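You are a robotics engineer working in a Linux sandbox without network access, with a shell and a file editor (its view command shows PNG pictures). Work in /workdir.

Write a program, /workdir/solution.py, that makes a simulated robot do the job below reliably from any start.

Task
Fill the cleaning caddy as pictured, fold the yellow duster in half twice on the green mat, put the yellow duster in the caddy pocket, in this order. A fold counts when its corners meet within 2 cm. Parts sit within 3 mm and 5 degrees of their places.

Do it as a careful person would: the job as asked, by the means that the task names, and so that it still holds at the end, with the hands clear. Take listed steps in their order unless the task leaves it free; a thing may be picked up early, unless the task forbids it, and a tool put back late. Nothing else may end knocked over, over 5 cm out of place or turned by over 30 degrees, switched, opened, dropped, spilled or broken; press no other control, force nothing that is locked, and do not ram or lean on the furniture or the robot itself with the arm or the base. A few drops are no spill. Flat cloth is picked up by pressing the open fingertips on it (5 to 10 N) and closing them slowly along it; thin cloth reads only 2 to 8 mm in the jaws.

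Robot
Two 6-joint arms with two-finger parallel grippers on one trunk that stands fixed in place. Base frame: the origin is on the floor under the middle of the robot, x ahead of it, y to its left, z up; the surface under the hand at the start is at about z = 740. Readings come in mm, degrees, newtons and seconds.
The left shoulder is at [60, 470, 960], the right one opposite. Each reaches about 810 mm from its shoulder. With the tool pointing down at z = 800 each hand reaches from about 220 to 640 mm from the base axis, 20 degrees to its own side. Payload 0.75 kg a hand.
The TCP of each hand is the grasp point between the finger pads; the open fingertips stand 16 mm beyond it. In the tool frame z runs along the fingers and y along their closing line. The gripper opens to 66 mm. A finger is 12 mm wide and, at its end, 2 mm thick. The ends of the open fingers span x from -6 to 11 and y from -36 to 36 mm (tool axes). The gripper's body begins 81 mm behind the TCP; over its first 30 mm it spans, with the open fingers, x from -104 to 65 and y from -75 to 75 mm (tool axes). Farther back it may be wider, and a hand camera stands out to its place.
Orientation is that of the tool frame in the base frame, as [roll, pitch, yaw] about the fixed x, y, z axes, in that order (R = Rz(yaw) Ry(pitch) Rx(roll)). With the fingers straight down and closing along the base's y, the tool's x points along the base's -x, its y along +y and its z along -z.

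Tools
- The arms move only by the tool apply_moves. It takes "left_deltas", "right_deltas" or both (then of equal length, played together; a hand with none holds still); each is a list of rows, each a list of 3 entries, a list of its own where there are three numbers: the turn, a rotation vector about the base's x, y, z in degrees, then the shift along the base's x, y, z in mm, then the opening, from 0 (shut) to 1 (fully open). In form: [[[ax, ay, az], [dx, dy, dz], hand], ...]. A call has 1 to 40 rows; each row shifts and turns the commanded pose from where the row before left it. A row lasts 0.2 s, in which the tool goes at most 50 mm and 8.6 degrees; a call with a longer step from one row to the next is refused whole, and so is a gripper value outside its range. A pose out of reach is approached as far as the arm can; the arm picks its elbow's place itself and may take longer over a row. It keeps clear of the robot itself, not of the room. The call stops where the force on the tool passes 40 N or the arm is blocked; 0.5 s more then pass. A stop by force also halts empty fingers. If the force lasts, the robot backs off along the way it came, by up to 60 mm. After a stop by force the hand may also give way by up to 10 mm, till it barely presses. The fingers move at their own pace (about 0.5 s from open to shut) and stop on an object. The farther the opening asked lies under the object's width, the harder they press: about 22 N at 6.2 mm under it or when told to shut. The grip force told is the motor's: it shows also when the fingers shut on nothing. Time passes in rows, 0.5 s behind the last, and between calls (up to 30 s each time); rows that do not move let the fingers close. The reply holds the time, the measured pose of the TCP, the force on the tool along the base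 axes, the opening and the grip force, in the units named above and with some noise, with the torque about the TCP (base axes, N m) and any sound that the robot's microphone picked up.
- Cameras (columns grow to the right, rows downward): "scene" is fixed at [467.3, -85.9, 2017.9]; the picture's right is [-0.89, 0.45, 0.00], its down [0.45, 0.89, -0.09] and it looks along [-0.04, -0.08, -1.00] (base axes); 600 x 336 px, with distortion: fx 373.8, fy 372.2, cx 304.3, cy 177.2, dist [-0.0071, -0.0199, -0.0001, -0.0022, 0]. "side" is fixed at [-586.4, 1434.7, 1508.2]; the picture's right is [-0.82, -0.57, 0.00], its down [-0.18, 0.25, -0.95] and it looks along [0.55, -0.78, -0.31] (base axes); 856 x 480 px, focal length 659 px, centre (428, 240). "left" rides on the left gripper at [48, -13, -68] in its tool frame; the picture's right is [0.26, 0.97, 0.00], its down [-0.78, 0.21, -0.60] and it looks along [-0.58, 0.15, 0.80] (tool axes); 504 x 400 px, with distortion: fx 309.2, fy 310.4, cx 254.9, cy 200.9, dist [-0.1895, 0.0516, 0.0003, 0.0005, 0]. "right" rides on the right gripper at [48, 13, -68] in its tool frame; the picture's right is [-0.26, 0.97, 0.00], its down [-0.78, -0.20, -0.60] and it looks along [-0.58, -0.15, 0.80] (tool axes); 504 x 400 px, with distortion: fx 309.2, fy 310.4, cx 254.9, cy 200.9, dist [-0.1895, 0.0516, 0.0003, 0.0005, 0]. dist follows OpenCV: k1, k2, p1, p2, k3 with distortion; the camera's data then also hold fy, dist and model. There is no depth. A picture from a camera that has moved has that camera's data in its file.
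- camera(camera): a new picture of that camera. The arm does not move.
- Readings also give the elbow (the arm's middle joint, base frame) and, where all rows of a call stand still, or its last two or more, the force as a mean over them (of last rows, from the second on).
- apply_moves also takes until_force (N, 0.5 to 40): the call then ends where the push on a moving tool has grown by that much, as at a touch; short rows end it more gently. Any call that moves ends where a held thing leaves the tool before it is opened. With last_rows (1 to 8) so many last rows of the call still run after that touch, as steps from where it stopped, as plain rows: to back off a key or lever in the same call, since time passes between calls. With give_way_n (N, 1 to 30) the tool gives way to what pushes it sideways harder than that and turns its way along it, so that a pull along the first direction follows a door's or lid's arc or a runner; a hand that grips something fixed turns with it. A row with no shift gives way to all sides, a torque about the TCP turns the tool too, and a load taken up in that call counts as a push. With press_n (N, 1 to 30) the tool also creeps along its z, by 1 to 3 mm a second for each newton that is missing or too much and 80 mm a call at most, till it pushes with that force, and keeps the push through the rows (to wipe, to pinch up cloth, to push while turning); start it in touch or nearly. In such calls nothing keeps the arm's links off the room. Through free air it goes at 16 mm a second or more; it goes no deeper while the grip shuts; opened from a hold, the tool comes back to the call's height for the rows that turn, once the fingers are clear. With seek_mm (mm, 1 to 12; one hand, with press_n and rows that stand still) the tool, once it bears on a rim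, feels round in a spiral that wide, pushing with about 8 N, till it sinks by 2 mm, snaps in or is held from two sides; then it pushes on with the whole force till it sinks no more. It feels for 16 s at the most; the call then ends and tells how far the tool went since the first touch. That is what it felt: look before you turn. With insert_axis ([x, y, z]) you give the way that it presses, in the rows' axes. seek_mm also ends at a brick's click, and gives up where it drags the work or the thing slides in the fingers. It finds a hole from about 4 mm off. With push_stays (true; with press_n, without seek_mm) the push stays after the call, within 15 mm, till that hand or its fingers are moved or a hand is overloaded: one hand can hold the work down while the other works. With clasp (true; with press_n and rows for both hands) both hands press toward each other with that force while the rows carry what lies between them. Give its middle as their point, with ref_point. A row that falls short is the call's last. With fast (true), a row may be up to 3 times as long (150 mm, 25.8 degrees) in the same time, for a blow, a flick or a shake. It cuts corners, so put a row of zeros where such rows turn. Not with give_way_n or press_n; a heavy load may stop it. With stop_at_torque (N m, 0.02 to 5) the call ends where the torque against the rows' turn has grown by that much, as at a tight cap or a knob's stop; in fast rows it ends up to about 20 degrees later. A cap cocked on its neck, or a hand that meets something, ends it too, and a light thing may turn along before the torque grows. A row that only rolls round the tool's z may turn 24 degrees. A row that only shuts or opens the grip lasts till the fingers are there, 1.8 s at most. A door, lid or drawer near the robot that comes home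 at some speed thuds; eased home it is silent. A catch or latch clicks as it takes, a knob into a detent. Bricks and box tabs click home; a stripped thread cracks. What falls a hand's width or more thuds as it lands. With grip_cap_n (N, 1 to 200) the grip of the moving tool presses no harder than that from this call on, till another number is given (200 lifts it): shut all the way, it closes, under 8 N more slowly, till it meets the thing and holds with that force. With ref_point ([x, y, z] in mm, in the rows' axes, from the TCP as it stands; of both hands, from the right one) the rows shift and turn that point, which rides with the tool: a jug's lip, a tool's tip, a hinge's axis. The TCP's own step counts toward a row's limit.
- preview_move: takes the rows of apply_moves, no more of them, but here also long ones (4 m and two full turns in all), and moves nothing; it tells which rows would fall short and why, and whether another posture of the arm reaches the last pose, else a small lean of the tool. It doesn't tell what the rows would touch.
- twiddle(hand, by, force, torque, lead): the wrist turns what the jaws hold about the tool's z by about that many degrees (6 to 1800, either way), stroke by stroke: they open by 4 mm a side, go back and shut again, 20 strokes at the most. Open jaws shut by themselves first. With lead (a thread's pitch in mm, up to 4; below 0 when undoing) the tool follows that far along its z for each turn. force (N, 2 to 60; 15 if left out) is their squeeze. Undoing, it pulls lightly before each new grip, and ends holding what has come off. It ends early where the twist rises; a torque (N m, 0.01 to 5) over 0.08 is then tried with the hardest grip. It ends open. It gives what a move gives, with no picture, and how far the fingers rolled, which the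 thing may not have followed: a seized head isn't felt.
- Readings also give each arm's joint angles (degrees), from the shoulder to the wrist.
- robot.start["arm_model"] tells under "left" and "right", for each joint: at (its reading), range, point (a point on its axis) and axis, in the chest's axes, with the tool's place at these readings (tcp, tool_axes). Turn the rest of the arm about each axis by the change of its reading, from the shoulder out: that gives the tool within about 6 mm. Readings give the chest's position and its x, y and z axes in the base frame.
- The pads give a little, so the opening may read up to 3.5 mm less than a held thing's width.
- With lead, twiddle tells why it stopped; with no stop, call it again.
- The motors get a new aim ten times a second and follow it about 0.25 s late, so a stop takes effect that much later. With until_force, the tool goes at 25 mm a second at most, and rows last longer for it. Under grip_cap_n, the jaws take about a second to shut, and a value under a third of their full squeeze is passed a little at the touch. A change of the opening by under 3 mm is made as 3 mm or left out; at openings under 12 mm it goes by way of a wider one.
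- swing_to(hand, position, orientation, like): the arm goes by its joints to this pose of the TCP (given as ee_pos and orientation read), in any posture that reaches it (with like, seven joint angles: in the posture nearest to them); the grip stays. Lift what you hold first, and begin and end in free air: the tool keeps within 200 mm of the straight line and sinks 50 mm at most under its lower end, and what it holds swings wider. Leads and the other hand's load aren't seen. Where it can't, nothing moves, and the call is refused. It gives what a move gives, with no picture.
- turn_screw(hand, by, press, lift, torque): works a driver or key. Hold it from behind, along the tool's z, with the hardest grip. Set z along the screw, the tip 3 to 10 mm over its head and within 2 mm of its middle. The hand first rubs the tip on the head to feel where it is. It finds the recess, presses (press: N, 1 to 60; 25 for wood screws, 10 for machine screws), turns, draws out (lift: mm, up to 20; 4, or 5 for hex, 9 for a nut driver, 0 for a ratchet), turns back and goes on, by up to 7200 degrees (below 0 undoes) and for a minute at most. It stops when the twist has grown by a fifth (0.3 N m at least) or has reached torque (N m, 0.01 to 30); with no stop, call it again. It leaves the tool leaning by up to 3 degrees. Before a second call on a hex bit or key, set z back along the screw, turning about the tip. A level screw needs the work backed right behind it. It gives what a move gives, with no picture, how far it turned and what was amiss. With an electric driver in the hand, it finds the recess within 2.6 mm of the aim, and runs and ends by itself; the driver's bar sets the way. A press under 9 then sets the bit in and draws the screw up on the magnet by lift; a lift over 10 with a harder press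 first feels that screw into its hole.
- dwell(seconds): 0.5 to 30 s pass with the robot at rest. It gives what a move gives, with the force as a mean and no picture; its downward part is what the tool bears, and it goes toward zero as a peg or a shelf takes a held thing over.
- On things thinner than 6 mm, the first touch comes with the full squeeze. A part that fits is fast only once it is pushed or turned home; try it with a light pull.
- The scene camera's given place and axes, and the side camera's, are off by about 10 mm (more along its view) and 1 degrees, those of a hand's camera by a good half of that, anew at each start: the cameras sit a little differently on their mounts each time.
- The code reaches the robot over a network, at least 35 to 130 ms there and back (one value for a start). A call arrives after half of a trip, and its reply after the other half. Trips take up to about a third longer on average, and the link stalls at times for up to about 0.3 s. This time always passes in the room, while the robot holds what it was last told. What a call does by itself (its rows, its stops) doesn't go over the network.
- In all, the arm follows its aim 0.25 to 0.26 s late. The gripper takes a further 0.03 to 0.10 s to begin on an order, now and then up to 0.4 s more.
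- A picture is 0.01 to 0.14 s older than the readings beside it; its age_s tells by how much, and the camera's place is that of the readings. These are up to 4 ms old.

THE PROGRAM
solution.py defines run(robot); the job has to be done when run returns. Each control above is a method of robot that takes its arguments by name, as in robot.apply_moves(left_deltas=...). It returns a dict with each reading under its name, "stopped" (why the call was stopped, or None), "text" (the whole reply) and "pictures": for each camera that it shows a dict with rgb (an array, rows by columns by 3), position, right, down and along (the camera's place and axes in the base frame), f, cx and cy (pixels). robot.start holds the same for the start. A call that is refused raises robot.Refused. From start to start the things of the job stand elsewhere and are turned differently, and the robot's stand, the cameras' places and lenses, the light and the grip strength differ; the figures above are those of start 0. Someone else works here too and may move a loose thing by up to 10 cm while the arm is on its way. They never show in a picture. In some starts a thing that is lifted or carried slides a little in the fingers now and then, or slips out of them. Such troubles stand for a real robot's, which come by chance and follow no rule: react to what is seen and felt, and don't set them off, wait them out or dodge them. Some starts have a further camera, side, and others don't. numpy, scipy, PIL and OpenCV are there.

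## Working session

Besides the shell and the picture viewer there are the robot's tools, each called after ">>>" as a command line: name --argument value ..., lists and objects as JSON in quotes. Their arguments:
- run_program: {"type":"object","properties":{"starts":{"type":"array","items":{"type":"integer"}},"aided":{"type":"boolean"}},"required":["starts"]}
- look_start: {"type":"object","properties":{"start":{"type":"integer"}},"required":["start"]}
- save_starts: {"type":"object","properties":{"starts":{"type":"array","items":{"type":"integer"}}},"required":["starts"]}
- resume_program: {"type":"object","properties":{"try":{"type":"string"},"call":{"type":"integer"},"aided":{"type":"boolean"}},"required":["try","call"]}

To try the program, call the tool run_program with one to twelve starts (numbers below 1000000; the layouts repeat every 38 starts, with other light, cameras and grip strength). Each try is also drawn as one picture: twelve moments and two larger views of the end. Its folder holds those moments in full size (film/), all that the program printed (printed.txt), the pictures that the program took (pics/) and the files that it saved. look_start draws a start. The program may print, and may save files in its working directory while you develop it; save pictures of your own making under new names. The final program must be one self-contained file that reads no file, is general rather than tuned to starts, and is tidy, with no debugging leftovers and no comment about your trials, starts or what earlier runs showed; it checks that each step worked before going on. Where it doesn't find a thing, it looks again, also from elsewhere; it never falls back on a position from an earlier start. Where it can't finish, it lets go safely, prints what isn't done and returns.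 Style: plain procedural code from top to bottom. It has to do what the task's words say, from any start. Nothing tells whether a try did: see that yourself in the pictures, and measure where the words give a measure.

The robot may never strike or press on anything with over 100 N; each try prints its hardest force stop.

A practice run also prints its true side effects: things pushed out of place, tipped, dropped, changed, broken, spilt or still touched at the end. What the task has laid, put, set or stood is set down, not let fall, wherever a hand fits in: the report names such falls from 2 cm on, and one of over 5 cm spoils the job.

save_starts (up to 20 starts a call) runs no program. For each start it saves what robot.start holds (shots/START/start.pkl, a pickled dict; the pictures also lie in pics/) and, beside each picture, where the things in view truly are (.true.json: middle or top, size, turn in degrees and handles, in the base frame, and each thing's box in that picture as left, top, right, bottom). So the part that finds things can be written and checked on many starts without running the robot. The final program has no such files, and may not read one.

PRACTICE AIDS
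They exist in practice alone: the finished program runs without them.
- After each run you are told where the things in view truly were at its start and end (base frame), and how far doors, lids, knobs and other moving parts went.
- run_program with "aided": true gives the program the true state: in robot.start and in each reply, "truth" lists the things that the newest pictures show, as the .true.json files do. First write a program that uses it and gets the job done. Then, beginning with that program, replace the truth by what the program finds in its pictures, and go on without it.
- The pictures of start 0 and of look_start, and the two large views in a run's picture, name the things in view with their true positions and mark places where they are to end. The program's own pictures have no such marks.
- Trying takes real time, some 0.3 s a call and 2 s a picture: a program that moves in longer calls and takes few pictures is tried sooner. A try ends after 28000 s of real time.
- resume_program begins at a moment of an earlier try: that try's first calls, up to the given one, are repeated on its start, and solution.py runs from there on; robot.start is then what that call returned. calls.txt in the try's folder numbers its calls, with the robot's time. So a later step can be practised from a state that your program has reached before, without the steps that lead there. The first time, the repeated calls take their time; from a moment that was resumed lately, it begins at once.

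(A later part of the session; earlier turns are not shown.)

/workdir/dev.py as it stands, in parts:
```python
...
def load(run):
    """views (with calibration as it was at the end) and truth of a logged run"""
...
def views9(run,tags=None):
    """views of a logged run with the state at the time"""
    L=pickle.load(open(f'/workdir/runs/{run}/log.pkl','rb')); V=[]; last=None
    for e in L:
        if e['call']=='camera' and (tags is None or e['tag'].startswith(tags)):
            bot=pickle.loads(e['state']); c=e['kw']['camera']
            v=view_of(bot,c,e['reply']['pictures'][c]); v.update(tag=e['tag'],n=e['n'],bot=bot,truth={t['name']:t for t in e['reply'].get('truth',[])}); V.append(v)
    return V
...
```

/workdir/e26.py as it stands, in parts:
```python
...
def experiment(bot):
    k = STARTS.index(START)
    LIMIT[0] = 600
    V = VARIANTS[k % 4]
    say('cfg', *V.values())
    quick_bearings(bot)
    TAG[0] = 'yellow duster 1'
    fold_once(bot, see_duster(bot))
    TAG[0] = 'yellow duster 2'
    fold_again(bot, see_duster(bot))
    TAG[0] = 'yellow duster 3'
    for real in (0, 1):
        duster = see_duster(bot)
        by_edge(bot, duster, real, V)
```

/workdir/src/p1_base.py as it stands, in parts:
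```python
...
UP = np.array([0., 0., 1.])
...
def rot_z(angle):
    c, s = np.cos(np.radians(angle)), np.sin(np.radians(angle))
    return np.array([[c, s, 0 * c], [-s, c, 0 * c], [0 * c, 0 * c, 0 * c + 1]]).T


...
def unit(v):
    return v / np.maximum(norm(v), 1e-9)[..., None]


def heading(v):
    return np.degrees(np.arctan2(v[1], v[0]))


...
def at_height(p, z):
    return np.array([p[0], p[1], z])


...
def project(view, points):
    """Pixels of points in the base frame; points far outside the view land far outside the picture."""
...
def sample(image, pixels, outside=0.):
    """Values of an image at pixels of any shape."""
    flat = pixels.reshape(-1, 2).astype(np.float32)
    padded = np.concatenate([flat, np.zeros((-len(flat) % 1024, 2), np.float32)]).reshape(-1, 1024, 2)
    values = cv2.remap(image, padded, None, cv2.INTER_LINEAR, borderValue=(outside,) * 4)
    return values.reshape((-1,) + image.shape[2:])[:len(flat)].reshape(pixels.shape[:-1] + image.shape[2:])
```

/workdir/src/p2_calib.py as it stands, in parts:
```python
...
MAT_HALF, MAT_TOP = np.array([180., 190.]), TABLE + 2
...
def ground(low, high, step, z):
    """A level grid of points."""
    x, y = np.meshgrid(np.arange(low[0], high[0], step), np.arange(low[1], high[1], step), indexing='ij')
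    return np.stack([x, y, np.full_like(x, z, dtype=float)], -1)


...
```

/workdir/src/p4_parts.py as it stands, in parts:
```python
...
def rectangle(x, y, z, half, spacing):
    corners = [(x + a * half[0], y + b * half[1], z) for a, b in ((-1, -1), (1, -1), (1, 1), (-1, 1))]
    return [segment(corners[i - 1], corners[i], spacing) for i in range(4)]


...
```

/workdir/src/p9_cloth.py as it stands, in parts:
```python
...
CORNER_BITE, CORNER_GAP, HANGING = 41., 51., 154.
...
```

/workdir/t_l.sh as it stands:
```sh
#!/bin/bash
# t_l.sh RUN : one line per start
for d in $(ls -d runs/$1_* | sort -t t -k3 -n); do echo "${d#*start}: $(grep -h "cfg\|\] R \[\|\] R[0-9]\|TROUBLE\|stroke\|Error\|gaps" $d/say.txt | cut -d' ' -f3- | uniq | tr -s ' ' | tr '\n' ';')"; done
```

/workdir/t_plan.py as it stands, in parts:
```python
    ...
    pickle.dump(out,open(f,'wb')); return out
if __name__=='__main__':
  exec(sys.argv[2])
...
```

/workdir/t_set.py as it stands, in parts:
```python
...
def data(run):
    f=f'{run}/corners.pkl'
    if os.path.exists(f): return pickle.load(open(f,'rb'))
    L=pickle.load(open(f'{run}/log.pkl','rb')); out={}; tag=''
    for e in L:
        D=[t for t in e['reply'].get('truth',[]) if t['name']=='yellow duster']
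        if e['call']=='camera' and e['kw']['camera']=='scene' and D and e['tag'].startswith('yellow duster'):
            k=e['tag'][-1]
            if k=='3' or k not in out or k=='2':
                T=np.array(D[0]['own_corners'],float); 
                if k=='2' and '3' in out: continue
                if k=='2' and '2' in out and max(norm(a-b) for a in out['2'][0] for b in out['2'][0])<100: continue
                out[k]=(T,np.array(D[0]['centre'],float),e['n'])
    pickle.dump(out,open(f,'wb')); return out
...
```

>>> run_program --starts '[154,155,162,168,170,175,0,1,7,19,22,9]' --aided true

```text
start 154: the program ran to its end; ended at 218 s after 61 calls; force stops 0; side effects: none; picture: runs/047_start154/film.png
truly, at the start (base frame, mm): cleaning caddy middle [475.0, -413.0, 753.0], turned 97.0 degrees; contact spray can middle [777.0, 230.0, 792.0], turned 134.0 degrees; key polish bottle middle [531.0, 404.0, 788.0], turned -45.0 degrees; swab tube middle [747.0, 389.0, 782.0], turned 0.0 degrees; key brush middle [536.0, 268.0, 786.0], turned 174.0 degrees; head cleaner bottle middle [594.0, 229.0, 775.0], turned -6.0 degrees; fader grease pot middle [611.0, 324.0, 763.0], turned 71.0 degrees; dust blower middle [357.0, 399.0, 794.0], turned 70.0 degrees; cleaning cassette box middle [460.0, 236.0, 773.0], turned -110.0 degrees; screen wipes pack middle [439.0, 324.0, 770.0], turned 158.0 degrees; yellow duster middle [511.0, -36.0, 743.0], its own corners [[354.0, 98.0, 743.0], [376.0, -182.0, 744.0], [659.0, -165.0, 743.0], [637.0, 115.0, 743.0]], 100% lying open; green mat top [510.0, -35.0, 742.0], turned -90.0 degrees; caddy pocket top [548.0, -404.0, 746.0], turned 97.0 degrees; yellow patch plug middle [393.0, 684.0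, 745.0], turned -177.0 degrees; yellow patch plug middle [437.0, 684.0, 745.0], turned -176.0 degrees; yellow patch lead middle [415.0, 587.0, 742.0]
truly, at the end (base frame, mm): cleaning caddy middle [475.0, -413.0, 753.0], turned 97.0 degrees; contact spray can middle [777.0, 230.0, 792.0], turned 134.0 degrees; key polish bottle middle [531.0, 404.0, 788.0], turned -45.0 degrees; swab tube middle [747.0, 389.0, 782.0], turned 0.0 degrees; key brush middle [536.0, 268.0, 786.0], turned 174.0 degrees; head cleaner bottle middle [594.0, 229.0, 775.0], turned -6.0 degrees; fader grease pot middle [611.0, 324.0, 763.0], turned 71.0 degrees; dust blower middle [357.0, 399.0, 794.0], turned 70.0 degrees; cleaning cassette box middle [460.0, 236.0, 773.0], turned -110.0 degrees; screen wipes pack middle [439.0, 324.0, 770.0], turned 158.0 degrees; yellow duster middle [552.0, -406.0, 751.0], its own corners [[484.0, -352.0, 747.0], [475.0, -352.0, 756.0], [478.0, -342.0, 750.0], [476.0, -371.0, 747.0]], 28% lying open; green mat top [510.0, -35.0, 742.0], turned -90.0 degrees; caddy pocket top [548.0, -404.0, 746.0], turned 97.0 degrees; yellow patch plug middle [393.0, 684.0, 745.0], turned -177.0 degrees; yellow patch lead middle [415.0, 587.0, 742.0]; yellow patch plug middle [437.0, 684.0, 745.0], turned -176.0 degrees
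Mishap: the left hand has not got hold of the duster

start 155: the program ran to its end; ended at 178 s after 49 calls; force stops 0; side effects: none; picture: runs/047_start155/film.png
truly, at the start (base frame, mm): cleaning caddy middle [472.0, -455.0, 753.0], turned 103.0 degrees; contact spray can middle [559.0, 207.0, 792.0], turned -19.0 degrees; key polish bottle middle [347.0, 202.0, 788.0], turned 78.0 degrees; swab tube middle [651.0, 319.0, 782.0], turned 174.0 degrees; key brush middle [601.0, 141.0, 786.0], turned 38.0 degrees; head cleaner bottle middle [280.0, 218.0, 775.0], turned 117.0 degrees; fader grease pot middle [336.0, 336.0, 763.0], turned -179.0 degrees; dust blower middle [642.0, 230.0, 794.0], turned -72.0 degrees; cleaning cassette box middle [528.0, 308.0, 773.0], turned -57.0 degrees; screen wipes pack middle [411.0, 190.0, 770.0], turned -113.0 degrees; yellow duster middle [470.0, -66.0, 743.0], its own corners [[320.0, 75.0, 743.0], [328.0, -206.0, 744.0], [612.0, -202.0, 743.0], [603.0, 79.0, 743.0]], 100% lying open; green mat top [460.0, -85.0, 742.0], turned -90.0 degrees; caddy pocket top [543.0, -438.0, 746.0], turned 103.0 degrees; caddy leaflet middle [738.0, -78.0, 873.0], turned -91.0 degrees
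truly, at the end (base frame, mm): cleaning caddy middle [472.0, -455.0, 753.0], turned 103.0 degrees; contact spray can middle [559.0, 207.0, 792.0], turned -19.0 degrees; key polish bottle middle [347.0, 202.0, 788.0], turned 78.0 degrees; swab tube middle [651.0, 319.0, 782.0], turned 174.0 degrees; key brush middle [601.0, 141.0, 786.0], turned 38.0 degrees; head cleaner bottle middle [280.0, 218.0, 775.0], turned 117.0 degrees; fader grease pot middle [336.0, 336.0, 763.0], turned -179.0 degrees; dust blower middle [642.0, 230.0, 794.0], turned -72.0 degrees; cleaning cassette box middle [528.0, 308.0, 773.0], turned -57.0 degrees; screen wipes pack middle [411.0, 190.0, 770.0], turned -113.0 degrees; yellow duster middle [556.0, -433.0, 752.0], its own corners [[478.0, -385.0, 748.0], [475.0, -394.0, 758.0], [472.0, -402.0, 755.0], [477.0, -405.0, 747.0]], 28% lying open; green mat top [460.0, -85.0, 742.0], turned -90.0 degrees; caddy pocket top [543.0, -438.0, 746.0], turned 103.0 degrees; yellow patch plug middle [343.0, 634.0, 745.0], turned -177.0 degrees; yellow patch plug middle [387.0, 634.0, 745.0], turned -176.0 degrees; yellow patch lead middle [365.0, 537.0, 742.0]

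start 162: the program ran to its end; ended at 172 s after 48 calls; force stops 0; side effects: none; picture: runs/047_start162/film.png
truly, at the start (base frame, mm): cleaning caddy middle [443.0, -311.0, 753.0], turned -96.0 degrees; contact spray can middle [368.0, 250.0, 792.0], turned 6.0 degrees; key polish bottle middle [639.0, 492.0, 788.0], turned -37.0 degrees; swab tube middle [292.0, 253.0, 782.0], turned 145.0 degrees; key brush middle [758.0, 355.0, 786.0], turned -107.0 degrees; head cleaner bottle middle [435.0, 260.0, 775.0], turned 7.0 degrees; fader grease pot middle [651.0, 317.0, 763.0], turned -16.0 degrees; dust blower middle [539.0, 456.0, 794.0], turned 82.0 degrees; cleaning cassette box middle [513.0, 307.0, 773.0], turned -86.0 degrees; screen wipes pack middle [394.0, 375.0, 770.0], turned -65.0 degrees; yellow duster middle [479.0, 5.0, 743.0], its own corners [[324.0, 141.0, 743.0], [342.0, -139.0, 744.0], [625.0, -126.0, 743.0], [607.0, 154.0, 743.0]], 100% lying open; green mat top [460.0, 15.0, 742.0], turned -90.0 degrees; caddy pocket top [370.0, -304.0, 746.0], turned -96.0 degrees; yellow patch plug middle [343.0, 734.0, 745.0], turned -177.0 degrees; yellow patch plug middle [387.0, 734.0, 745.0], turned -176.0 degrees; yellow patch lead middle [365.0, 637.0, 742.0]
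truly, at the end (base frame, mm): cleaning caddy middle [443.0, -311.0, 753.0], turned -96.0 degrees; contact spray can middle [368.0, 250.0, 792.0], turned 6.0 degrees; key polish bottle middle [639.0, 492.0, 788.0], turned -37.0 degrees; swab tube middle [292.0, 253.0, 782.0], turned 145.0 degrees; key brush middle [758.0, 355.0, 786.0], turned -107.0 degrees; head cleaner bottle middle [435.0, 260.0, 775.0], turned 7.0 degrees; fader grease pot middle [651.0, 317.0, 763.0], turned -16.0 degrees; dust blower middle [539.0, 456.0, 794.0], turned 82.0 degrees; cleaning cassette box middle [513.0, 307.0, 773.0], turned -86.0 degrees; screen wipes pack middle [394.0, 375.0, 770.0], turned -65.0 degrees; yellow duster middle [380.0, -305.0, 751.0], its own corners [[331.0, -222.0, 747.0], [322.0, -226.0, 754.0], [316.0, -235.0, 750.0], [318.0, -253.0, 747.0]], 28% lying open; green mat top [460.0, 15.0, 742.0], turned -90.0 degrees; caddy pocket top [370.0, -304.0, 746.0], turned -96.0 degrees; yellow patch lead middle [365.0, 637.0, 742.0]; yellow patch plug middle [343.0, 734.0, 745.0], turned -177.0 degrees; yellow patch plug middle [387.0, 734.0, 745.0], turned -176.0 degrees

start 168: the program ran to its end; ended at 181 s after 47 calls; force stops 0; side effects: none; picture: runs/047_start168/film.png
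truly, at the start (base frame, mm): cleaning caddy middle [643.0, -500.0, 753.0], turned 93.0 degrees; contact spray can middle [596.0, 102.0, 792.0], turned -62.0 degrees; key polish bottle middle [652.0, 298.0, 788.0], turned 128.0 degrees; swab tube middle [688.0, 204.0, 782.0], turned -22.0 degrees; key brush middle [485.0, 140.0, 786.0], turned -177.0 degrees; head cleaner bottle middle [680.0, 138.0, 775.0], turned 133.0 degrees; fader grease pot middle [395.0, 326.0, 763.0], turned 31.0 degrees; dust blower middle [574.0, 210.0, 794.0], turned -172.0 degrees; cleaning cassette box middle [422.0, 219.0, 773.0], turned -88.0 degrees; screen wipes pack middle [417.0, 117.0, 770.0], turned 65.0 degrees; yellow duster middle [511.0, -136.0, 743.0], its own corners [[354.0, -2.0, 743.0], [376.0, -282.0, 744.0], [659.0, -265.0, 743.0], [637.0, 15.0, 743.0]], 100% lying open; green mat top [510.0, -135.0, 742.0], turned -90.0 degrees; caddy pocket top [716.0, -496.0, 746.0], turned 93.0 degrees; yellow patch plug middle [393.0, 584.0, 745.0], turned -177.0 degrees; yellow patch plug middle [437.0, 584.0, 745.0], turned -176.0 degrees; modular synth middle [540.0, 755.0, 772.0], turned -90.0 degrees
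truly, at the end (base frame, mm): cleaning caddy middle [643.0, -500.0, 753.0], turned 93.0 degrees; contact spray can middle [596.0, 102.0, 792.0], turned -62.0 degrees; key polish bottle middle [652.0, 298.0, 788.0], turned 128.0 degrees; swab tube middle [688.0, 204.0, 782.0], turned -22.0 degrees; key brush middle [485.0, 140.0, 786.0], turned -177.0 degrees; head cleaner bottle middle [680.0, 138.0, 775.0], turned 133.0 degrees; fader grease pot middle [395.0, 326.0, 763.0], turned 31.0 degrees; dust blower middle [574.0, 210.0, 794.0], turned -172.0 degrees; cleaning cassette box middle [422.0, 219.0, 773.0], turned -88.0 degrees; screen wipes pack middle [417.0, 117.0, 770.0], turned 65.0 degrees; yellow duster middle [711.0, -504.0, 756.0], its own corners [[801.0, -478.0, 747.0], [744.0, -417.0, 750.0], [743.0, -417.0, 747.0], [729.0, -436.0, 747.0]], 26% lying open; green mat top [510.0, -135.0, 742.0], turned -90.0 degrees; caddy pocket top [716.0, -496.0, 746.0], turned 93.0 degrees; yellow patch plug middle [393.0, 584.0, 745.0], turned -177.0 degrees; yellow patch plug middle [437.0, 584.0, 745.0], turned -176.0 degrees; yellow patch lead middle [415.0, 487.0, 742.0]

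start 170: the program ran to its end; ended at 174 s after 42 calls; force stops 0; side effects: none; picture: runs/047_start170/film.png
truly, at the start (base frame, mm): cleaning caddy middle [494.0, -403.0, 754.0], turned -173.0 degrees; contact spray can middle [699.0, 207.0, 792.0], turned -84.0 degrees; key polish bottle middle [694.0, 271.0, 788.0], turned -34.0 degrees; swab tube middle [631.0, 362.0, 782.0], turned -159.0 degrees; key brush middle [514.0, 349.0, 786.0], turned -107.0 degrees; head cleaner bottle middle [459.0, 350.0, 775.0], turned -42.0 degrees; fader grease pot middle [371.0, 222.0, 763.0], turned 136.0 degrees; dust blower middle [486.0, 217.0, 794.0], turned -28.0 degrees; cleaning cassette box middle [312.0, 327.0, 773.0], turned -48.0 degrees; screen wipes pack middle [600.0, 292.0, 770.0], turned 99.0 degrees; yellow duster middle [461.0, -36.0, 743.0], its own corners [[304.0, 98.0, 743.0], [326.0, -182.0, 744.0], [609.0, -165.0, 743.0], [587.0, 115.0, 743.0]], 100% lying open; green mat top [460.0, -35.0, 742.0], turned -90.0 degrees; caddy pocket top [485.0, -330.0, 747.0], turned -173.0 degrees; caddy leaflet middle [745.0, -44.0, 873.0], turned -91.0 degrees; orange patch lead middle [455.0, 512.0, 742.0]; purple patch lead middle [545.0, 512.0, 742.0]
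truly, at the end (base frame, mm): cleaning caddy middle [494.0, -403.0, 754.0], turned -173.0 degrees; contact spray can middle [699.0, 207.0, 792.0], turned -84.0 degrees; key polish bottle middle [694.0, 271.0, 788.0], turned -34.0 degrees; swab tube middle [631.0, 362.0, 782.0], turned -159.0 degrees; key brush middle [514.0, 349.0, 786.0], turned -107.0 degrees; head cleaner bottle middle [459.0, 350.0, 775.0], turned -42.0 degrees; fader grease pot middle [371.0, 222.0, 763.0], turned 136.0 degrees; dust blower middle [486.0, 217.0, 794.0], turned -28.0 degrees; cleaning cassette box middle [312.0, 327.0, 773.0], turned -48.0 degrees; screen wipes pack middle [600.0, 292.0, 770.0], turned 99.0 degrees; yellow duster middle [497.0, -330.0, 754.0], its own corners [[427.0, -280.0, 749.0], [428.0, -271.0, 759.0], [415.0, -275.0, 749.0], [421.0, -295.0, 749.0]], 27% lying open; green mat top [460.0, -35.0, 742.0], turned -90.0 degrees; caddy pocket top [485.0, -330.0, 747.0], turned -173.0 degrees; yellow patch plug middle [343.0, 684.0, 745.0], turned -177.0 degrees; yellow patch lead middle [365.0, 587.0, 742.0]; yellow patch plug middle [387.0, 684.0, 745.0], turned -176.0 degrees

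start 175: the program ran to its end; ended at 180 s after 50 calls; force stops 0; side effects: none; picture: runs/047_start175/film.png
truly, at the start (base frame, mm): cleaning caddy middle [445.0, -397.0, 753.0], turned -88.0 degrees; contact spray can middle [428.0, 225.0, 792.0], turned -55.0 degrees; key polish bottle middle [324.0, 210.0, 788.0], turned 58.0 degrees; swab tube middle [487.0, 259.0, 782.0], turned 95.0 degrees; key brush middle [703.0, 208.0, 786.0], turned 179.0 degrees; head cleaner bottle middle [582.0, 425.0, 775.0], turned -60.0 degrees; fader grease pot middle [584.0, 343.0, 763.0], turned -160.0 degrees; dust blower middle [583.0, 219.0, 794.0], turned -102.0 degrees; cleaning cassette box middle [376.0, 317.0, 773.0], turned -55.0 degrees; screen wipes pack middle [254.0, 311.0, 770.0], turned -109.0 degrees; yellow duster middle [406.0, -12.0, 743.0], its own corners [[254.0, 127.0, 743.0], [266.0, -154.0, 744.0], [550.0, -146.0, 743.0], [537.0, 135.0, 743.0]], 100% lying open; green mat top [410.0, -35.0, 742.0], turned -90.0 degrees; caddy pocket top [371.0, -400.0, 746.0], turned -88.0 degrees; caddy leaflet middle [694.0, -47.0, 873.0], turned -91.0 degrees; orange patch lead middle [405.0, 512.0, 742.0]
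truly, at the end (base frame, mm): cleaning caddy middle [445.0, -397.0, 753.0], turned -88.0 degrees; contact spray can middle [428.0, 225.0, 792.0], turned -55.0 degrees; key polish bottle middle [324.0, 210.0, 788.0], turned 58.0 degrees; swab tube middle [487.0, 259.0, 782.0], turned 95.0 degrees; key brush middle [703.0, 208.0, 786.0], turned 179.0 degrees; head cleaner bottle middle [582.0, 425.0, 775.0], turned -60.0 degrees; fader grease pot middle [584.0, 343.0, 763.0], turned -160.0 degrees; dust blower middle [583.0, 219.0, 794.0], turned -102.0 degrees; cleaning cassette box middle [376.0, 317.0, 773.0], turned -55.0 degrees; screen wipes pack middle [254.0, 311.0, 770.0], turned -109.0 degrees; yellow duster middle [369.0, -406.0, 754.0], its own corners [[332.0, -323.0, 762.0], [318.0, -337.0, 751.0], [311.0, -338.0, 747.0], [326.0, -356.0, 747.0]], 26% lying open; green mat top [410.0, -35.0, 742.0], turned -90.0 degrees; caddy pocket top [371.0, -400.0, 746.0], turned -88.0 degrees; yellow patch lead middle [315.0, 587.0, 742.0]; orange patch plug middle [383.0, 609.0, 745.0], turned -177.0 degrees; orange patch lead middle [405.0, 512.0, 742.0]

start 0: the program ran to its end; ended at 178 s after 48 calls; force stops 0; side effects: none; picture: runs/047_start0/film.png
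truly, at the start (base frame, mm): cleaning caddy middle [496.0, -529.0, 753.0], turned -92.0 degrees; contact spray can middle [306.0, 272.0, 792.0], turned -56.0 degrees; key polish bottle middle [548.0, 134.0, 788.0], turned 142.0 degrees; swab tube middle [579.0, 216.0, 782.0], turned -48.0 degrees; key brush middle [475.0, 73.0, 786.0], turned -59.0 degrees; head cleaner bottle middle [617.0, 140.0, 775.0], turned -5.0 degrees; fader grease pot middle [309.0, 60.0, 763.0], turned -157.0 degrees; dust blower middle [489.0, 254.0, 794.0], turned -165.0 degrees; cleaning cassette box middle [459.0, 160.0, 773.0], turned -109.0 degrees; screen wipes pack middle [415.0, 66.0, 770.0], turned -98.0 degrees; yellow duster middle [414.0, -217.0, 743.0], its own corners [[252.0, -90.0, 743.0], [285.0, -369.0, 744.0], [567.0, -340.0, 743.0], [534.0, -61.0, 743.0]], 100% lying open; green mat top [410.0, -185.0, 742.0], turned -90.0 degrees; caddy pocket top [423.0, -527.0, 746.0], turned -92.0 degrees; modular synth middle [440.0, 705.0, 772.0], turned -90.0 degrees; yellow patch plug middle [337.0, 534.0, 745.0], turned -176.0 degrees; yellow patch plug middle [293.0, 534.0, 745.0], turned -177.0 degrees
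truly, at the end (base frame, mm): cleaning caddy middle [496.0, -529.0, 753.0], turned -92.0 degrees; contact spray can middle [306.0, 272.0, 792.0], turned -56.0 degrees; key polish bottle middle [548.0, 134.0, 788.0], turned 142.0 degrees; swab tube middle [579.0, 216.0, 782.0], turned -48.0 degrees; key brush middle [475.0, 73.0, 786.0], turned -59.0 degrees; head cleaner bottle middle [617.0, 140.0, 775.0], turned -5.0 degrees; fader grease pot middle [309.0, 60.0, 763.0], turned -157.0 degrees; dust blower middle [489.0, 254.0, 794.0], turned -165.0 degrees; cleaning cassette box middle [459.0, 160.0, 773.0], turned -109.0 degrees; screen wipes pack middle [414.0, 66.0, 770.0], turned -98.0 degrees; yellow duster middle [426.0, -533.0, 750.0], its own corners [[369.0, -461.0, 747.0], [368.0, -463.0, 760.0], [363.0, -464.0, 758.0], [369.0, -481.0, 747.0]], 28% lying open; green mat top [410.0, -185.0, 742.0], turned -90.0 degrees; caddy pocket top [423.0, -527.0, 746.0], turned -92.0 degrees; yellow patch plug middle [293.0, 534.0, 745.0], turned -177.0 degrees; yellow patch plug middle [337.0, 534.0, 745.0], turned -176.0 degrees; modular synth middle [440.0, 705.0, 772.0], turned -90.0 degrees

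start 1: the program ran to its end; ended at 176 s after 47 calls; force stops 0; side effects: none; picture: runs/047_start1/film.png
truly, at the start (base frame, mm): cleaning caddy middle [454.0, -427.0, 753.0], turned 91.0 degrees; contact spray can middle [535.0, 214.0, 792.0], turned -46.0 degrees; key polish bottle middle [466.0, 107.0, 788.0], turned 100.0 degrees; swab tube middle [693.0, 181.0, 782.0], turned 66.0 degrees; key brush middle [515.0, 309.0, 786.0], turned 68.0 degrees; head cleaner bottle middle [622.0, 248.0, 775.0], turned 74.0 degrees; fader grease pot middle [319.0, 132.0, 763.0], turned -145.0 degrees; dust blower middle [622.0, 160.0, 794.0], turned 43.0 degrees; cleaning cassette box middle [337.0, 254.0, 773.0], turned -65.0 degrees; screen wipes pack middle [390.0, 117.0, 770.0], turned 102.0 degrees; yellow duster middle [461.0, -136.0, 743.0], its own corners [[304.0, -2.0, 743.0], [326.0, -282.0, 744.0], [609.0, -265.0, 743.0], [587.0, 15.0, 743.0]], 100% lying open; green mat top [460.0, -135.0, 742.0], turned -90.0 degrees; caddy pocket top [527.0, -427.0, 746.0], turned 91.0 degrees; yellow patch plug middle [387.0, 584.0, 745.0], turned -176.0 degrees; yellow patch plug middle [343.0, 584.0, 745.0], turned -177.0 degrees; modular synth middle [490.0, 755.0, 772.0], turned -90.0 degrees
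truly, at the end (base frame, mm): cleaning caddy middle [454.0, -427.0, 753.0], turned 91.0 degrees; contact spray can middle [535.0, 214.0, 792.0], turned -46.0 degrees; key polish bottle middle [466.0, 107.0, 788.0], turned 100.0 degrees; swab tube middle [693.0, 181.0, 782.0], turned 66.0 degrees; key brush middle [515.0, 309.0, 786.0], turned 68.0 degrees; head cleaner bottle middle [622.0, 248.0, 775.0], turned 74.0 degrees; fader grease pot middle [319.0, 132.0, 763.0], turned -145.0 degrees; dust blower middle [622.0, 160.0, 794.0], turned 43.0 degrees; cleaning cassette box middle [337.0, 254.0, 773.0], turned -65.0 degrees; screen wipes pack middle [390.0, 117.0, 770.0], turned 102.0 degrees; yellow duster middle [538.0, -428.0, 753.0], its own corners [[469.0, -371.0, 747.0], [468.0, -372.0, 758.0], [458.0, -374.0, 754.0], [464.0, -386.0, 749.0]], 28% lying open; green mat top [460.0, -135.0, 742.0], turned -90.0 degrees; caddy pocket top [527.0, -427.0, 746.0], turned 91.0 degrees; yellow patch plug middle [343.0, 584.0, 745.0], turned -177.0 degrees; yellow patch plug middle [387.0, 584.0, 745.0], turned -176.0 degrees; yellow patch lead middle [365.0, 487.0, 742.0]

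start 7: the program ran to its end; ended at 178 s after 49 calls; force stops 0; side effects: none; picture: runs/047_start7/film.png
truly, at the start (base frame, mm): cleaning caddy middle [473.0, -357.0, 753.0], turned -84.0 degrees; contact spray can middle [543.0, 362.0, 792.0], turned 81.0 degrees; key polish bottle middle [475.0, 301.0, 788.0], turned -53.0 degrees; swab tube middle [368.0, 369.0, 782.0], turned -47.0 degrees; key brush middle [684.0, 293.0, 786.0], turned 179.0 degrees; head cleaner bottle middle [593.0, 316.0, 775.0], turned 91.0 degrees; fader grease pot middle [294.0, 228.0, 763.0], turned -141.0 degrees; dust blower middle [317.0, 438.0, 794.0], turned -31.0 degrees; cleaning cassette box middle [452.0, 413.0, 773.0], turned -81.0 degrees; screen wipes pack middle [392.0, 285.0, 770.0], turned 8.0 degrees; yellow duster middle [481.0, 5.0, 743.0], its own corners [[325.0, 140.0, 743.0], [345.0, -140.0, 744.0], [628.0, -125.0, 743.0], [608.0, 155.0, 743.0]], 100% lying open; green mat top [460.0, 15.0, 742.0], turned -90.0 degrees; caddy pocket top [400.0, -365.0, 746.0], turned -84.0 degrees
truly, at the end (base frame, mm): cleaning caddy middle [473.0, -357.0, 753.0], turned -84.0 degrees; contact spray can middle [543.0, 362.0, 792.0], turned 81.0 degrees; key polish bottle middle [475.0, 301.0, 788.0], turned -53.0 degrees; swab tube middle [368.0, 369.0, 782.0], turned -47.0 degrees; key brush middle [684.0, 293.0, 786.0], turned 179.0 degrees; head cleaner bottle middle [593.0, 316.0, 775.0], turned 91.0 degrees; fader grease pot middle [294.0, 228.0, 763.0], turned -141.0 degrees; dust blower middle [317.0, 438.0, 794.0], turned -31.0 degrees; cleaning cassette box middle [452.0, 413.0, 773.0], turned -81.0 degrees; screen wipes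 pack middle [392.0, 285.0, 770.0], turned 8.0 degrees; yellow duster middle [411.0, -367.0, 752.0], its own corners [[346.0, -305.0, 749.0], [343.0, -314.0, 752.0], [334.0, -310.0, 747.0], [343.0, -324.0, 748.0]], 28% lying open; green mat top [460.0, 15.0, 742.0], turned -90.0 degrees; caddy pocket top [400.0, -365.0, 746.0], turned -84.0 degrees; yellow patch lead middle [365.0, 637.0, 742.0]; yellow patch plug middle [343.0, 734.0, 745.0], turned -177.0 degrees; yellow patch plug middle [387.0, 734.0, 745.0], turned -176.0 degrees

start 19: the program ran to its end; ended at 187 s after 48 calls; force stops 0; side effects: none; picture: runs/047_start19/film.png
truly, at the start (base frame, mm): cleaning caddy middle [528.0, -528.0, 753.0], turned -82.0 degrees; contact spray can middle [281.0, 149.0, 792.0], turned 72.0 degrees; key polish bottle middle [514.0, 255.0, 788.0], turned 165.0 degrees; swab tube middle [446.0, 125.0, 782.0], turned 69.0 degrees; key brush middle [517.0, 108.0, 786.0], turned 135.0 degrees; head cleaner bottle middle [569.0, 129.0, 775.0], turned 9.0 degrees; fader grease pot middle [626.0, 246.0, 763.0], turned -4.0 degrees; dust blower middle [378.0, 120.0, 794.0], turned -99.0 degrees; cleaning cassette box middle [456.0, 211.0, 773.0], turned -86.0 degrees; screen wipes pack middle [404.0, 190.0, 770.0], turned -125.0 degrees; yellow duster middle [454.0, -145.0, 743.0], its own corners [[304.0, -3.0, 743.0], [311.0, -284.0, 744.0], [595.0, -282.0, 743.0], [588.0, -1.0, 743.0]], 100% lying open; green mat top [460.0, -135.0, 742.0], turned -90.0 degrees; caddy pocket top [455.0, -538.0, 746.0], turned -82.0 degrees; yellow patch plug middle [387.0, 584.0, 745.0], turned -176.0 degrees; yellow patch plug middle [343.0, 584.0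, 745.0], turned -177.0 degrees; modular synth middle [490.0, 755.0, 772.0], turned -90.0 degrees
truly, at the end (base frame, mm): cleaning caddy middle [528.0, -528.0, 753.0], turned -82.0 degrees; contact spray can middle [281.0, 149.0, 792.0], turned 72.0 degrees; key polish bottle middle [514.0, 255.0, 788.0], turned 165.0 degrees; swab tube middle [446.0, 125.0, 782.0], turned 69.0 degrees; key brush middle [517.0, 108.0, 786.0], turned 135.0 degrees; head cleaner bottle middle [569.0, 129.0, 775.0], turned 9.0 degrees; fader grease pot middle [626.0, 246.0, 763.0], turned -4.0 degrees; dust blower middle [378.0, 120.0, 794.0], turned -99.0 degrees; cleaning cassette box middle [456.0, 211.0, 773.0], turned -86.0 degrees; screen wipes pack middle [404.0, 190.0, 770.0], turned -125.0 degrees; yellow duster middle [465.0, -534.0, 751.0], its own corners [[397.0, -477.0, 748.0], [390.0, -482.0, 753.0], [385.0, -485.0, 752.0], [390.0, -495.0, 751.0]], 28% lying open; green mat top [460.0, -135.0, 742.0], turned -90.0 degrees; caddy pocket top [455.0, -538.0, 746.0], turned -82.0 degrees; yellow patch plug middle [343.0, 584.0, 745.0], turned -177.0 degrees; yellow patch plug middle [387.0, 584.0, 745.0], turned -176.0 degrees; yellow patch lead middle [365.0, 487.0, 742.0]

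start 22: the program ran to its end; ended at 181 s after 46 calls; force stops 0; side effects: none; picture: runs/047_start22/film.png
truly, at the start (base frame, mm): cleaning caddy middle [495.0, -355.0, 753.0], turned -76.0 degrees; contact spray can middle [596.0, 337.0, 792.0], turned 48.0 degrees; key polish bottle middle [492.0, 408.0, 788.0], turned -14.0 degrees; swab tube middle [599.0, 433.0, 782.0], turned 35.0 degrees; key brush middle [703.0, 279.0, 786.0], turned 42.0 degrees; head cleaner bottle middle [428.0, 326.0, 775.0], turned -176.0 degrees; fader grease pot middle [308.0, 259.0, 763.0], turned -23.0 degrees; dust blower middle [685.0, 468.0, 794.0], turned 156.0 degrees; cleaning cassette box middle [297.0, 394.0, 773.0], turned -74.0 degrees; screen wipes pack middle [517.0, 243.0, 770.0], turned -168.0 degrees; yellow duster middle [448.0, 44.0, 743.0], its own corners [[297.0, 185.0, 743.0], [307.0, -96.0, 744.0], [590.0, -92.0, 743.0], [581.0, 189.0, 743.0]], 100% lying open; green mat top [460.0, 15.0, 742.0], turned -90.0 degrees; caddy pocket top [423.0, -374.0, 746.0], turned -76.0 degrees; yellow patch plug middle [343.0, 734.0, 745.0], turned -177.0 degrees; yellow patch plug middle [387.0, 734.0, 745.0], turned -176.0 degrees; yellow patch lead middle [365.0, 637.0, 742.0]
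truly, at the end (base frame, mm): cleaning caddy middle [495.0, -355.0, 753.0], turned -76.0 degrees; contact spray can middle [596.0, 337.0, 792.0], turned 48.0 degrees; key polish bottle middle [492.0, 408.0, 788.0], turned -14.0 degrees; swab tube middle [599.0, 433.0, 782.0], turned 35.0 degrees; key brush middle [703.0, 279.0, 786.0], turned 42.0 degrees; head cleaner bottle middle [428.0, 326.0, 775.0], turned -176.0 degrees; fader grease pot middle [308.0, 259.0, 763.0], turned -23.0 degrees; dust blower middle [685.0, 468.0, 794.0], turned 156.0 degrees; cleaning cassette box middle [297.0, 394.0, 773.0], turned -74.0 degrees; screen wipes pack middle [517.0, 243.0, 770.0], turned -168.0 degrees; yellow duster middle [437.0, -368.0, 754.0], its own corners [[361.0, -333.0, 748.0], [356.0, -328.0, 751.0], [347.0, -332.0, 750.0], [360.0, -346.0, 747.0]], 28% lying open; green mat top [460.0, 15.0, 742.0], turned -90.0 degrees; caddy pocket top [423.0, -374.0, 746.0], turned -76.0 degrees; yellow patch lead middle [365.0, 637.0, 742.0]; yellow patch plug middle [343.0, 734.0, 745.0], turned -177.0 degrees; yellow patch plug middle [387.0, 734.0, 745.0], turned -176.0 degrees

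start 9: the program ran to its end; ended at 179 s after 54 calls; force stops 0; side effects: none; picture: runs/047_start9/film.png
truly, at the start (base frame, mm): cleaning caddy middle [548.0, -442.0, 753.0], turned 100.0 degrees; contact spray can middle [321.0, 179.0, 792.0], turned 97.0 degrees; key polish bottle middle [556.0, 334.0, 788.0], turned 69.0 degrees; swab tube middle [721.0, 346.0, 782.0], turned -73.0 degrees; key brush middle [720.0, 283.0, 786.0], turned -155.0 degrees; head cleaner bottle middle [601.0, 258.0, 775.0], turned 149.0 degrees; fader grease pot middle [306.0, 303.0, 763.0], turned 7.0 degrees; dust blower middle [519.0, 171.0, 794.0], turned -111.0 degrees; cleaning cassette box middle [453.0, 266.0, 773.0], turned -44.0 degrees; screen wipes pack middle [298.0, 122.0, 771.0], turned -138.0 degrees; yellow duster middle [438.0, -76.0, 743.0], its own corners [[281.0, 58.0, 743.0], [303.0, -223.0, 744.0], [587.0, -204.0, 743.0], [564.0, 76.0, 743.0]], 100% lying open; green mat top [460.0, -85.0, 742.0], turned -90.0 degrees; caddy pocket top [621.0, -429.0, 746.0], turned 100.0 degrees; yellow patch plug middle [343.0, 634.0, 745.0], turned -177.0 degrees; yellow patch plug middle [387.0, 634.0, 745.0], turned -176.0 degrees; modular synth middle [490.0, 805.0, 772.0], turned -90.0 degrees
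truly, at the end (base frame, mm): cleaning caddy middle [548.0, -442.0, 753.0], turned 100.0 degrees; contact spray can middle [321.0, 179.0, 792.0], turned 97.0 degrees; key polish bottle middle [556.0, 334.0, 788.0], turned 69.0 degrees; swab tube middle [721.0, 346.0, 782.0], turned -73.0 degrees; key brush middle [720.0, 283.0, 786.0], turned -155.0 degrees; head cleaner bottle middle [601.0, 258.0, 775.0], turned 149.0 degrees; fader grease pot middle [306.0, 303.0, 763.0], turned 7.0 degrees; dust blower middle [519.0, 171.0, 794.0], turned -111.0 degrees; cleaning cassette box middle [453.0, 266.0, 773.0], turned -44.0 degrees; screen wipes pack middle [298.0, 122.0, 771.0], turned -138.0 degrees; yellow duster middle [623.0, -437.0, 752.0], its own corners [[564.0, -367.0, 749.0], [552.0, -386.0, 766.0], [546.0, -382.0, 762.0], [560.0, -401.0, 747.0]], 28% lying open; green mat top [460.0, -85.0, 742.0], turned -90.0 degrees; caddy pocket top [621.0, -429.0, 746.0], turned 100.0 degrees; yellow patch plug middle [343.0, 634.0, 745.0], turned -177.0 degrees; yellow patch plug middle [387.0, 634.0, 745.0], turned -176.0 degrees; yellow patch lead middle [365.0, 537.0, 742.0]
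```

```bash
cd /workdir && ./t_l.sh 047 | sed 's/;R \[[^;]*overhang -\?[0-9]\?[0-9];$//' | sed 's/ overhang [0-9-]*//' | sort -t' ' -k3,3 -s; grep -h under runs/047_*/say.txt
```

```text
0: cfg 0;gaps 4.6 2.3;R1 [14 -1] [ 0 -1];gaps 4.6 6.1;R [ 8 11 6] [-17 -7 -8] z749 max 19;gaps 4.9;R3 [-1 6 1] [-20 -3 -2] z760 max 22
19: cfg 0;gaps 4.4 2.2;R1 [ 6 -2] [-2 -2];gaps 5.0 1.9;R [ 7 13 6] [-9 0 -2] z749 max 13;gaps 4.3;R3 [10 13 8] [-16 -5 -3] z753 max 20
154: cfg 0;gaps 2.4 2.2;R1 [ 6 -4] [-2 -2];gaps 2.2 1.8;TROUBLE the left hand has not got hold of the duster;gaps 3.7 4.0;R [14 5 11] [-15 8 -8] z749 max 24;gaps 4.2;R3 [11 4 9] [-17 11 2] z756 max 29
168: cfg 0;gaps 2.2 2.2;R1 [ 8 -2] [-2 -2];gaps 5.3 1.7;R [10 17 14] [-13 -6 -8] z749 max 18;gaps 3.4;R3 [56 72 72] [-62 -44 -43] z750 max 84
1: cfg 1;gaps 2.5 3.1;R1 [10 -2] [ 0 -1];gaps 3.6 3.6;R [ 7 13 7] [-12 -9 -9] z749 max 17;gaps 3.6;R3 [ 7 11 1] [-14 -1 -1] z758 max 17
22: cfg 1;gaps 3.7 4.2;R1 [ 8 -3] [ 1 -3];gaps 3.2 1.9;R [10 15 6] [-11 -3 -3] z749 max 15;gaps 4.6;R3 [ 6 13 3] [-12 6 7] z751 max 19
155: cfg 1;gaps 2.3 3.3;R1 [ 7 -3] [ 0 -3];gaps 6.3 2.0;R [ 6 13 5] [-8 -8 -7] z749 max 15;gaps 5.0;R3 [ 8 12 6] [-18 -14 -7] z758 max 20
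170: cfg 1;gaps 2.3 2.2;R1 [ 7 -3] [-2 -2];gaps 5.4 3.5;R [ 8 13 1] [-11 -2 -2] z749 max 14;gaps 4.5;R3 [ 9 11 -3] [-14 7 9] z759 max 27
7: cfg 2;gaps 2.2 2.2;R1 [18 -1] [1 0];gaps 5.7 4.4;R [ 4 20 14] [-20 -7 -1] z745 max 21;gaps 4.4;R3 [ 5 13 4] [-18 -3 -9] z752 max 19
9: cfg 2;gaps 2.2 3.8;R1 [14 -2] [ 2 -1];gaps 3.8 7.0;R [14 22 16] [-26 -16 -13] z748 max 30;gaps 3.5;R3 [ 8 20 14] [-33 -13 -17] z766 max 34
162: cfg 2;gaps 2.2 2.2;R1 [23 0] [3 1];gaps 5.0 4.4;R [ 6 21 13] [-25 -11 -3] z746 max 26;gaps 4.0;R3 [10 14 9] [-32 -14 -5] z754 max 34
175: cfg 2;gaps 5.3 2.3;R1 [24 1] [0 2];gaps 4.3 4.0;R [13 21 13] [-25 -19 -13] z748 max 28;gaps 3.3;R3 [ 0 18 11] [-34 -18 -16] z762 max 37
[41 150s] under 0.16 [ 76. 100.  79.  71.]
[40 148s] under 0.20 [ 83. 105. 100.  86.]
[54 189s] under 0.10 [ 76. 103.  79.  86.]
[42 150s] under 0.08 [ 80. 101.  79.  76.]
[41 146s] under 0.12 [ 83. 102.  97.  79.]
[39 150s] under 0.31 [ 1. 97. 81. 72.]
[35 148s] under 0.18 [ 77. 102.  96.  75.]
[43 153s] under 0.06 [80. 85. 96. 71.]
[41 158s] under 0.29 [ 77. 101.  79.  78.]
[39 154s] under 0.14 [80. 94. 79. 72.]
[42 151s] under 0.18 [81. 80. 75. 76.]
[47 149s] under 0.20 [ 83. 103.  98.  72.]
```

```bash
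cd /workdir && cat > t_u.py <<'EOF'
from dev import *
import os
def grab(run):
    f=f'{run}/under.pkl'
    if os.path.exists(f): return pickle.load(open(f,'rb'))
    out=[]
    for v in views9(run[5:],('yellow duster 3',)):
        if v['camera']=='right':
            b=v['bot']; D=v['truth'].get('yellow duster')
            out.append(dict(view={k:v[k] for k in v if k not in('bot','truth')},duster=b['duster'],z=D and np.array(D['own_corners'])[:,2]-742,mat=b['mat']))
    pickle.dump(out,open(f,'wb')); return out
if __name__=='__main__':
  ims=[]
  for run in sys.argv[1:]:
    for d in grab('runs/'+run):
        duster=d['duster']; v=d['view']
        outward = unit(duster['left'] - duster['away'])
        reach = duster['outline'] @ outward
        apex = duster['outline'][reach > reach.max() - 12].mean(0) - 4 * np.cross(UP, outward)
        held = at_height(apex + outward * (reach.max() - apex @ outward - CORNER_BITE), MAT_TOP + 3)
        G=at_height(held, MAT_TOP) + ground((-80, -70), (60, 70), .5, 0) @ rot_z(heading(outward)).T
        top=sample(v['rgb'],project(v,G)); im=np.clip(top[...,::-1],0,255).astype(np.uint8).copy()
        cv2.rectangle(im,((80-25)*2,(70-12)*2),((80+1)*2,(70+13)*2),(0,0,255),1)
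        cv2.putText(im,'%s %s'%(run.replace('start',''),d['z'].astype(int) if d['z'] is not None else ''),(2,14),0,.42,(255,255,255),1)
        ims.append(im)
  n=5; ims+= [ims[0]*0]*(-len(ims)%n)
  cv2.imwrite('v/u.png',np.vstack([np.hstack(ims[i:i+n]) for i in range(0,len(ims),n)]))
EOF
grep -n "def ground" -A8 src/p2_calib.py; python3 t_u.py 046_start168 047_start168 047_start{0,1,7,9,19,22,154,155,162,170,175} 046_start{152,157}
```

```text
28:def ground(low, high, step, z):
29-    """A level grid of points."""
30-    x, y = np.meshgrid(np.arange(low[0], high[0], step), np.arange(low[1], high[1], step), indexing='ij')
31-    return np.stack([x, y, np.full_like(x, z, dtype=float)], -1)
32-
33-
34-def find_mat(views):
35-    """The mat's middle and turn (x, y, angle), to a centimetre or two, or None."""
36-    grid = ground((100, -600), (900, 500), 5., MAT_TOP)
```

View /workdir/v/u.png

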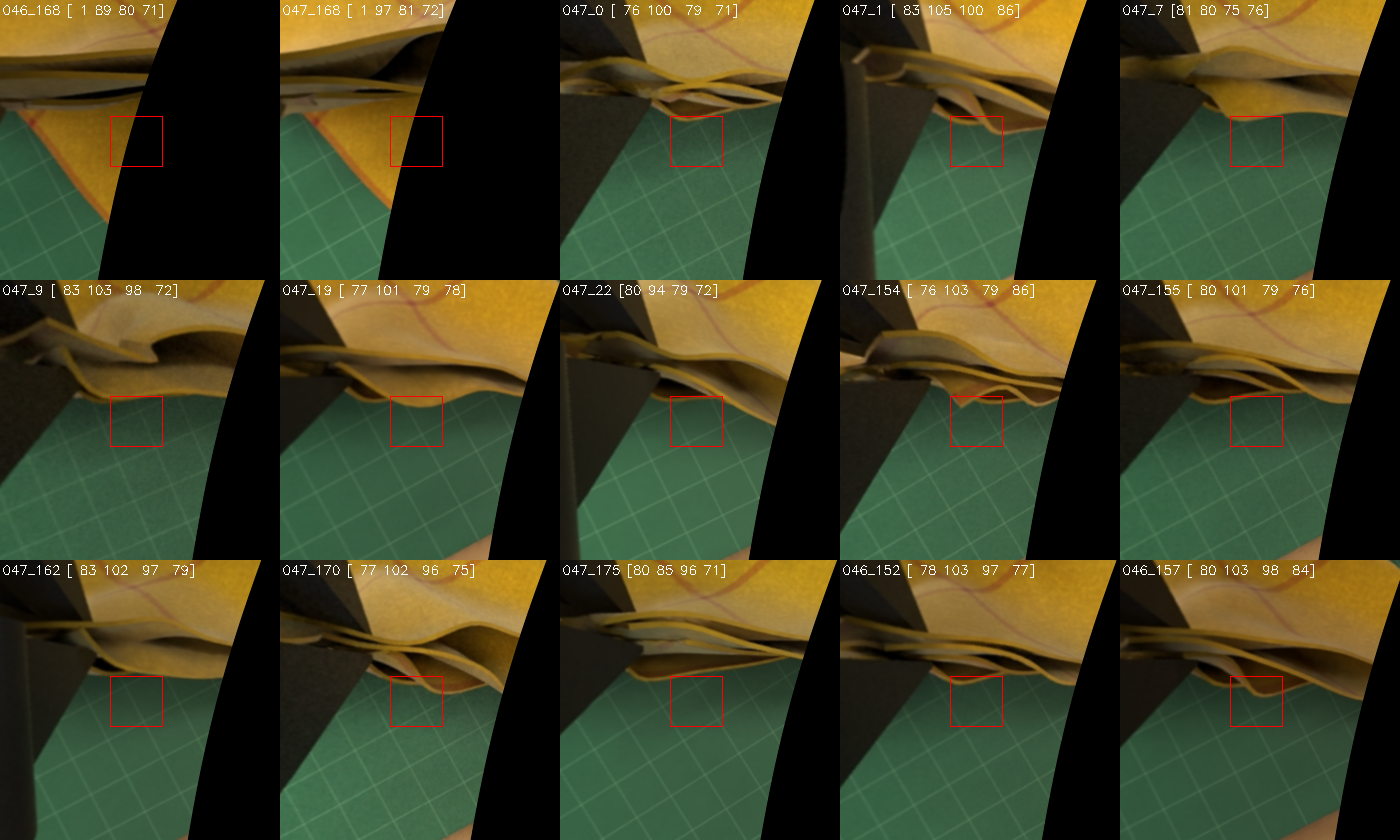

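```bash
cd /workdir && grep -n "def in_sight\|def in_view\|def inside\|shape\[1::-1\]\|shape\[:2\]\|def is_duster" -A3 src/p*.py | head -50
```

```text
src/p2_calib.py:18:def is_duster(rgb):
src/p2_calib.py-19-    red, blue = ratios(rgb)
src/p2_calib.py-20-    return (red > 1.05) & (red < 1.6) & (blue < .42) & (rgb[..., 0] > 60)
src/p2_calib.py-21-
--
src/p2_calib.py:37:    votes = np.zeros(grid.shape[:2], np.float32)
src/p2_calib.py-38-    for view in views:
src/p2_calib.py-39-        rgb = sample(view['rgb'], project(view, grid))
src/p2_calib.py-40-        votes += 1. * (is_mat(rgb) | is_duster(rgb)) - is_wood(rgb)
--
src/p4_parts.py:148:        height, width = view['rgb'].shape[:2]
src/p4_parts.py-149-        view['open'] = np.ones((height, width), np.float32)
src/p4_parts.py-150-        if view['camera'] in HANDS:
src/p4_parts.py-151-            pixels = ground((1.5, 1.5), (width, height), 4, 0).transpose(1, 0, 2)[..., :2]
--
src/p4_parts.py:154:            view['open'] = cv2.resize(cv2.erode(np.float32(free).reshape(pixels.shape[:2]), np.ones((3, 3))), (width, height))
src/p4_parts.py-155-    return view['open']
src/p4_parts.py-156-
src/p4_parts.py-157-
--
src/p6_plan.py:97:    rgb, radius = sample(view['rgb'], project(view, grid)), np.zeros(grid.shape[:2])
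src/p6_plan.py-98-    on_mat = np.max(np.abs((grid - at_height(bot['mat'], 0)) @ rot_z(bot['mat'][2]))[..., :2] - MAT_HALF, -1) < 0
src/p6_plan.py-99-    cloth = cv2.morphologyEx(np.uint8(is_duster(rgb)), cv2.MORPH_CLOSE, np.ones((7, 7))) > 0
src/p6_plan.py-100-    for z, even in ((TABLE, ~on_mat & ~cloth), (MAT_TOP, on_mat & ~cloth), (CLOTH_TOP, cloth)):
```

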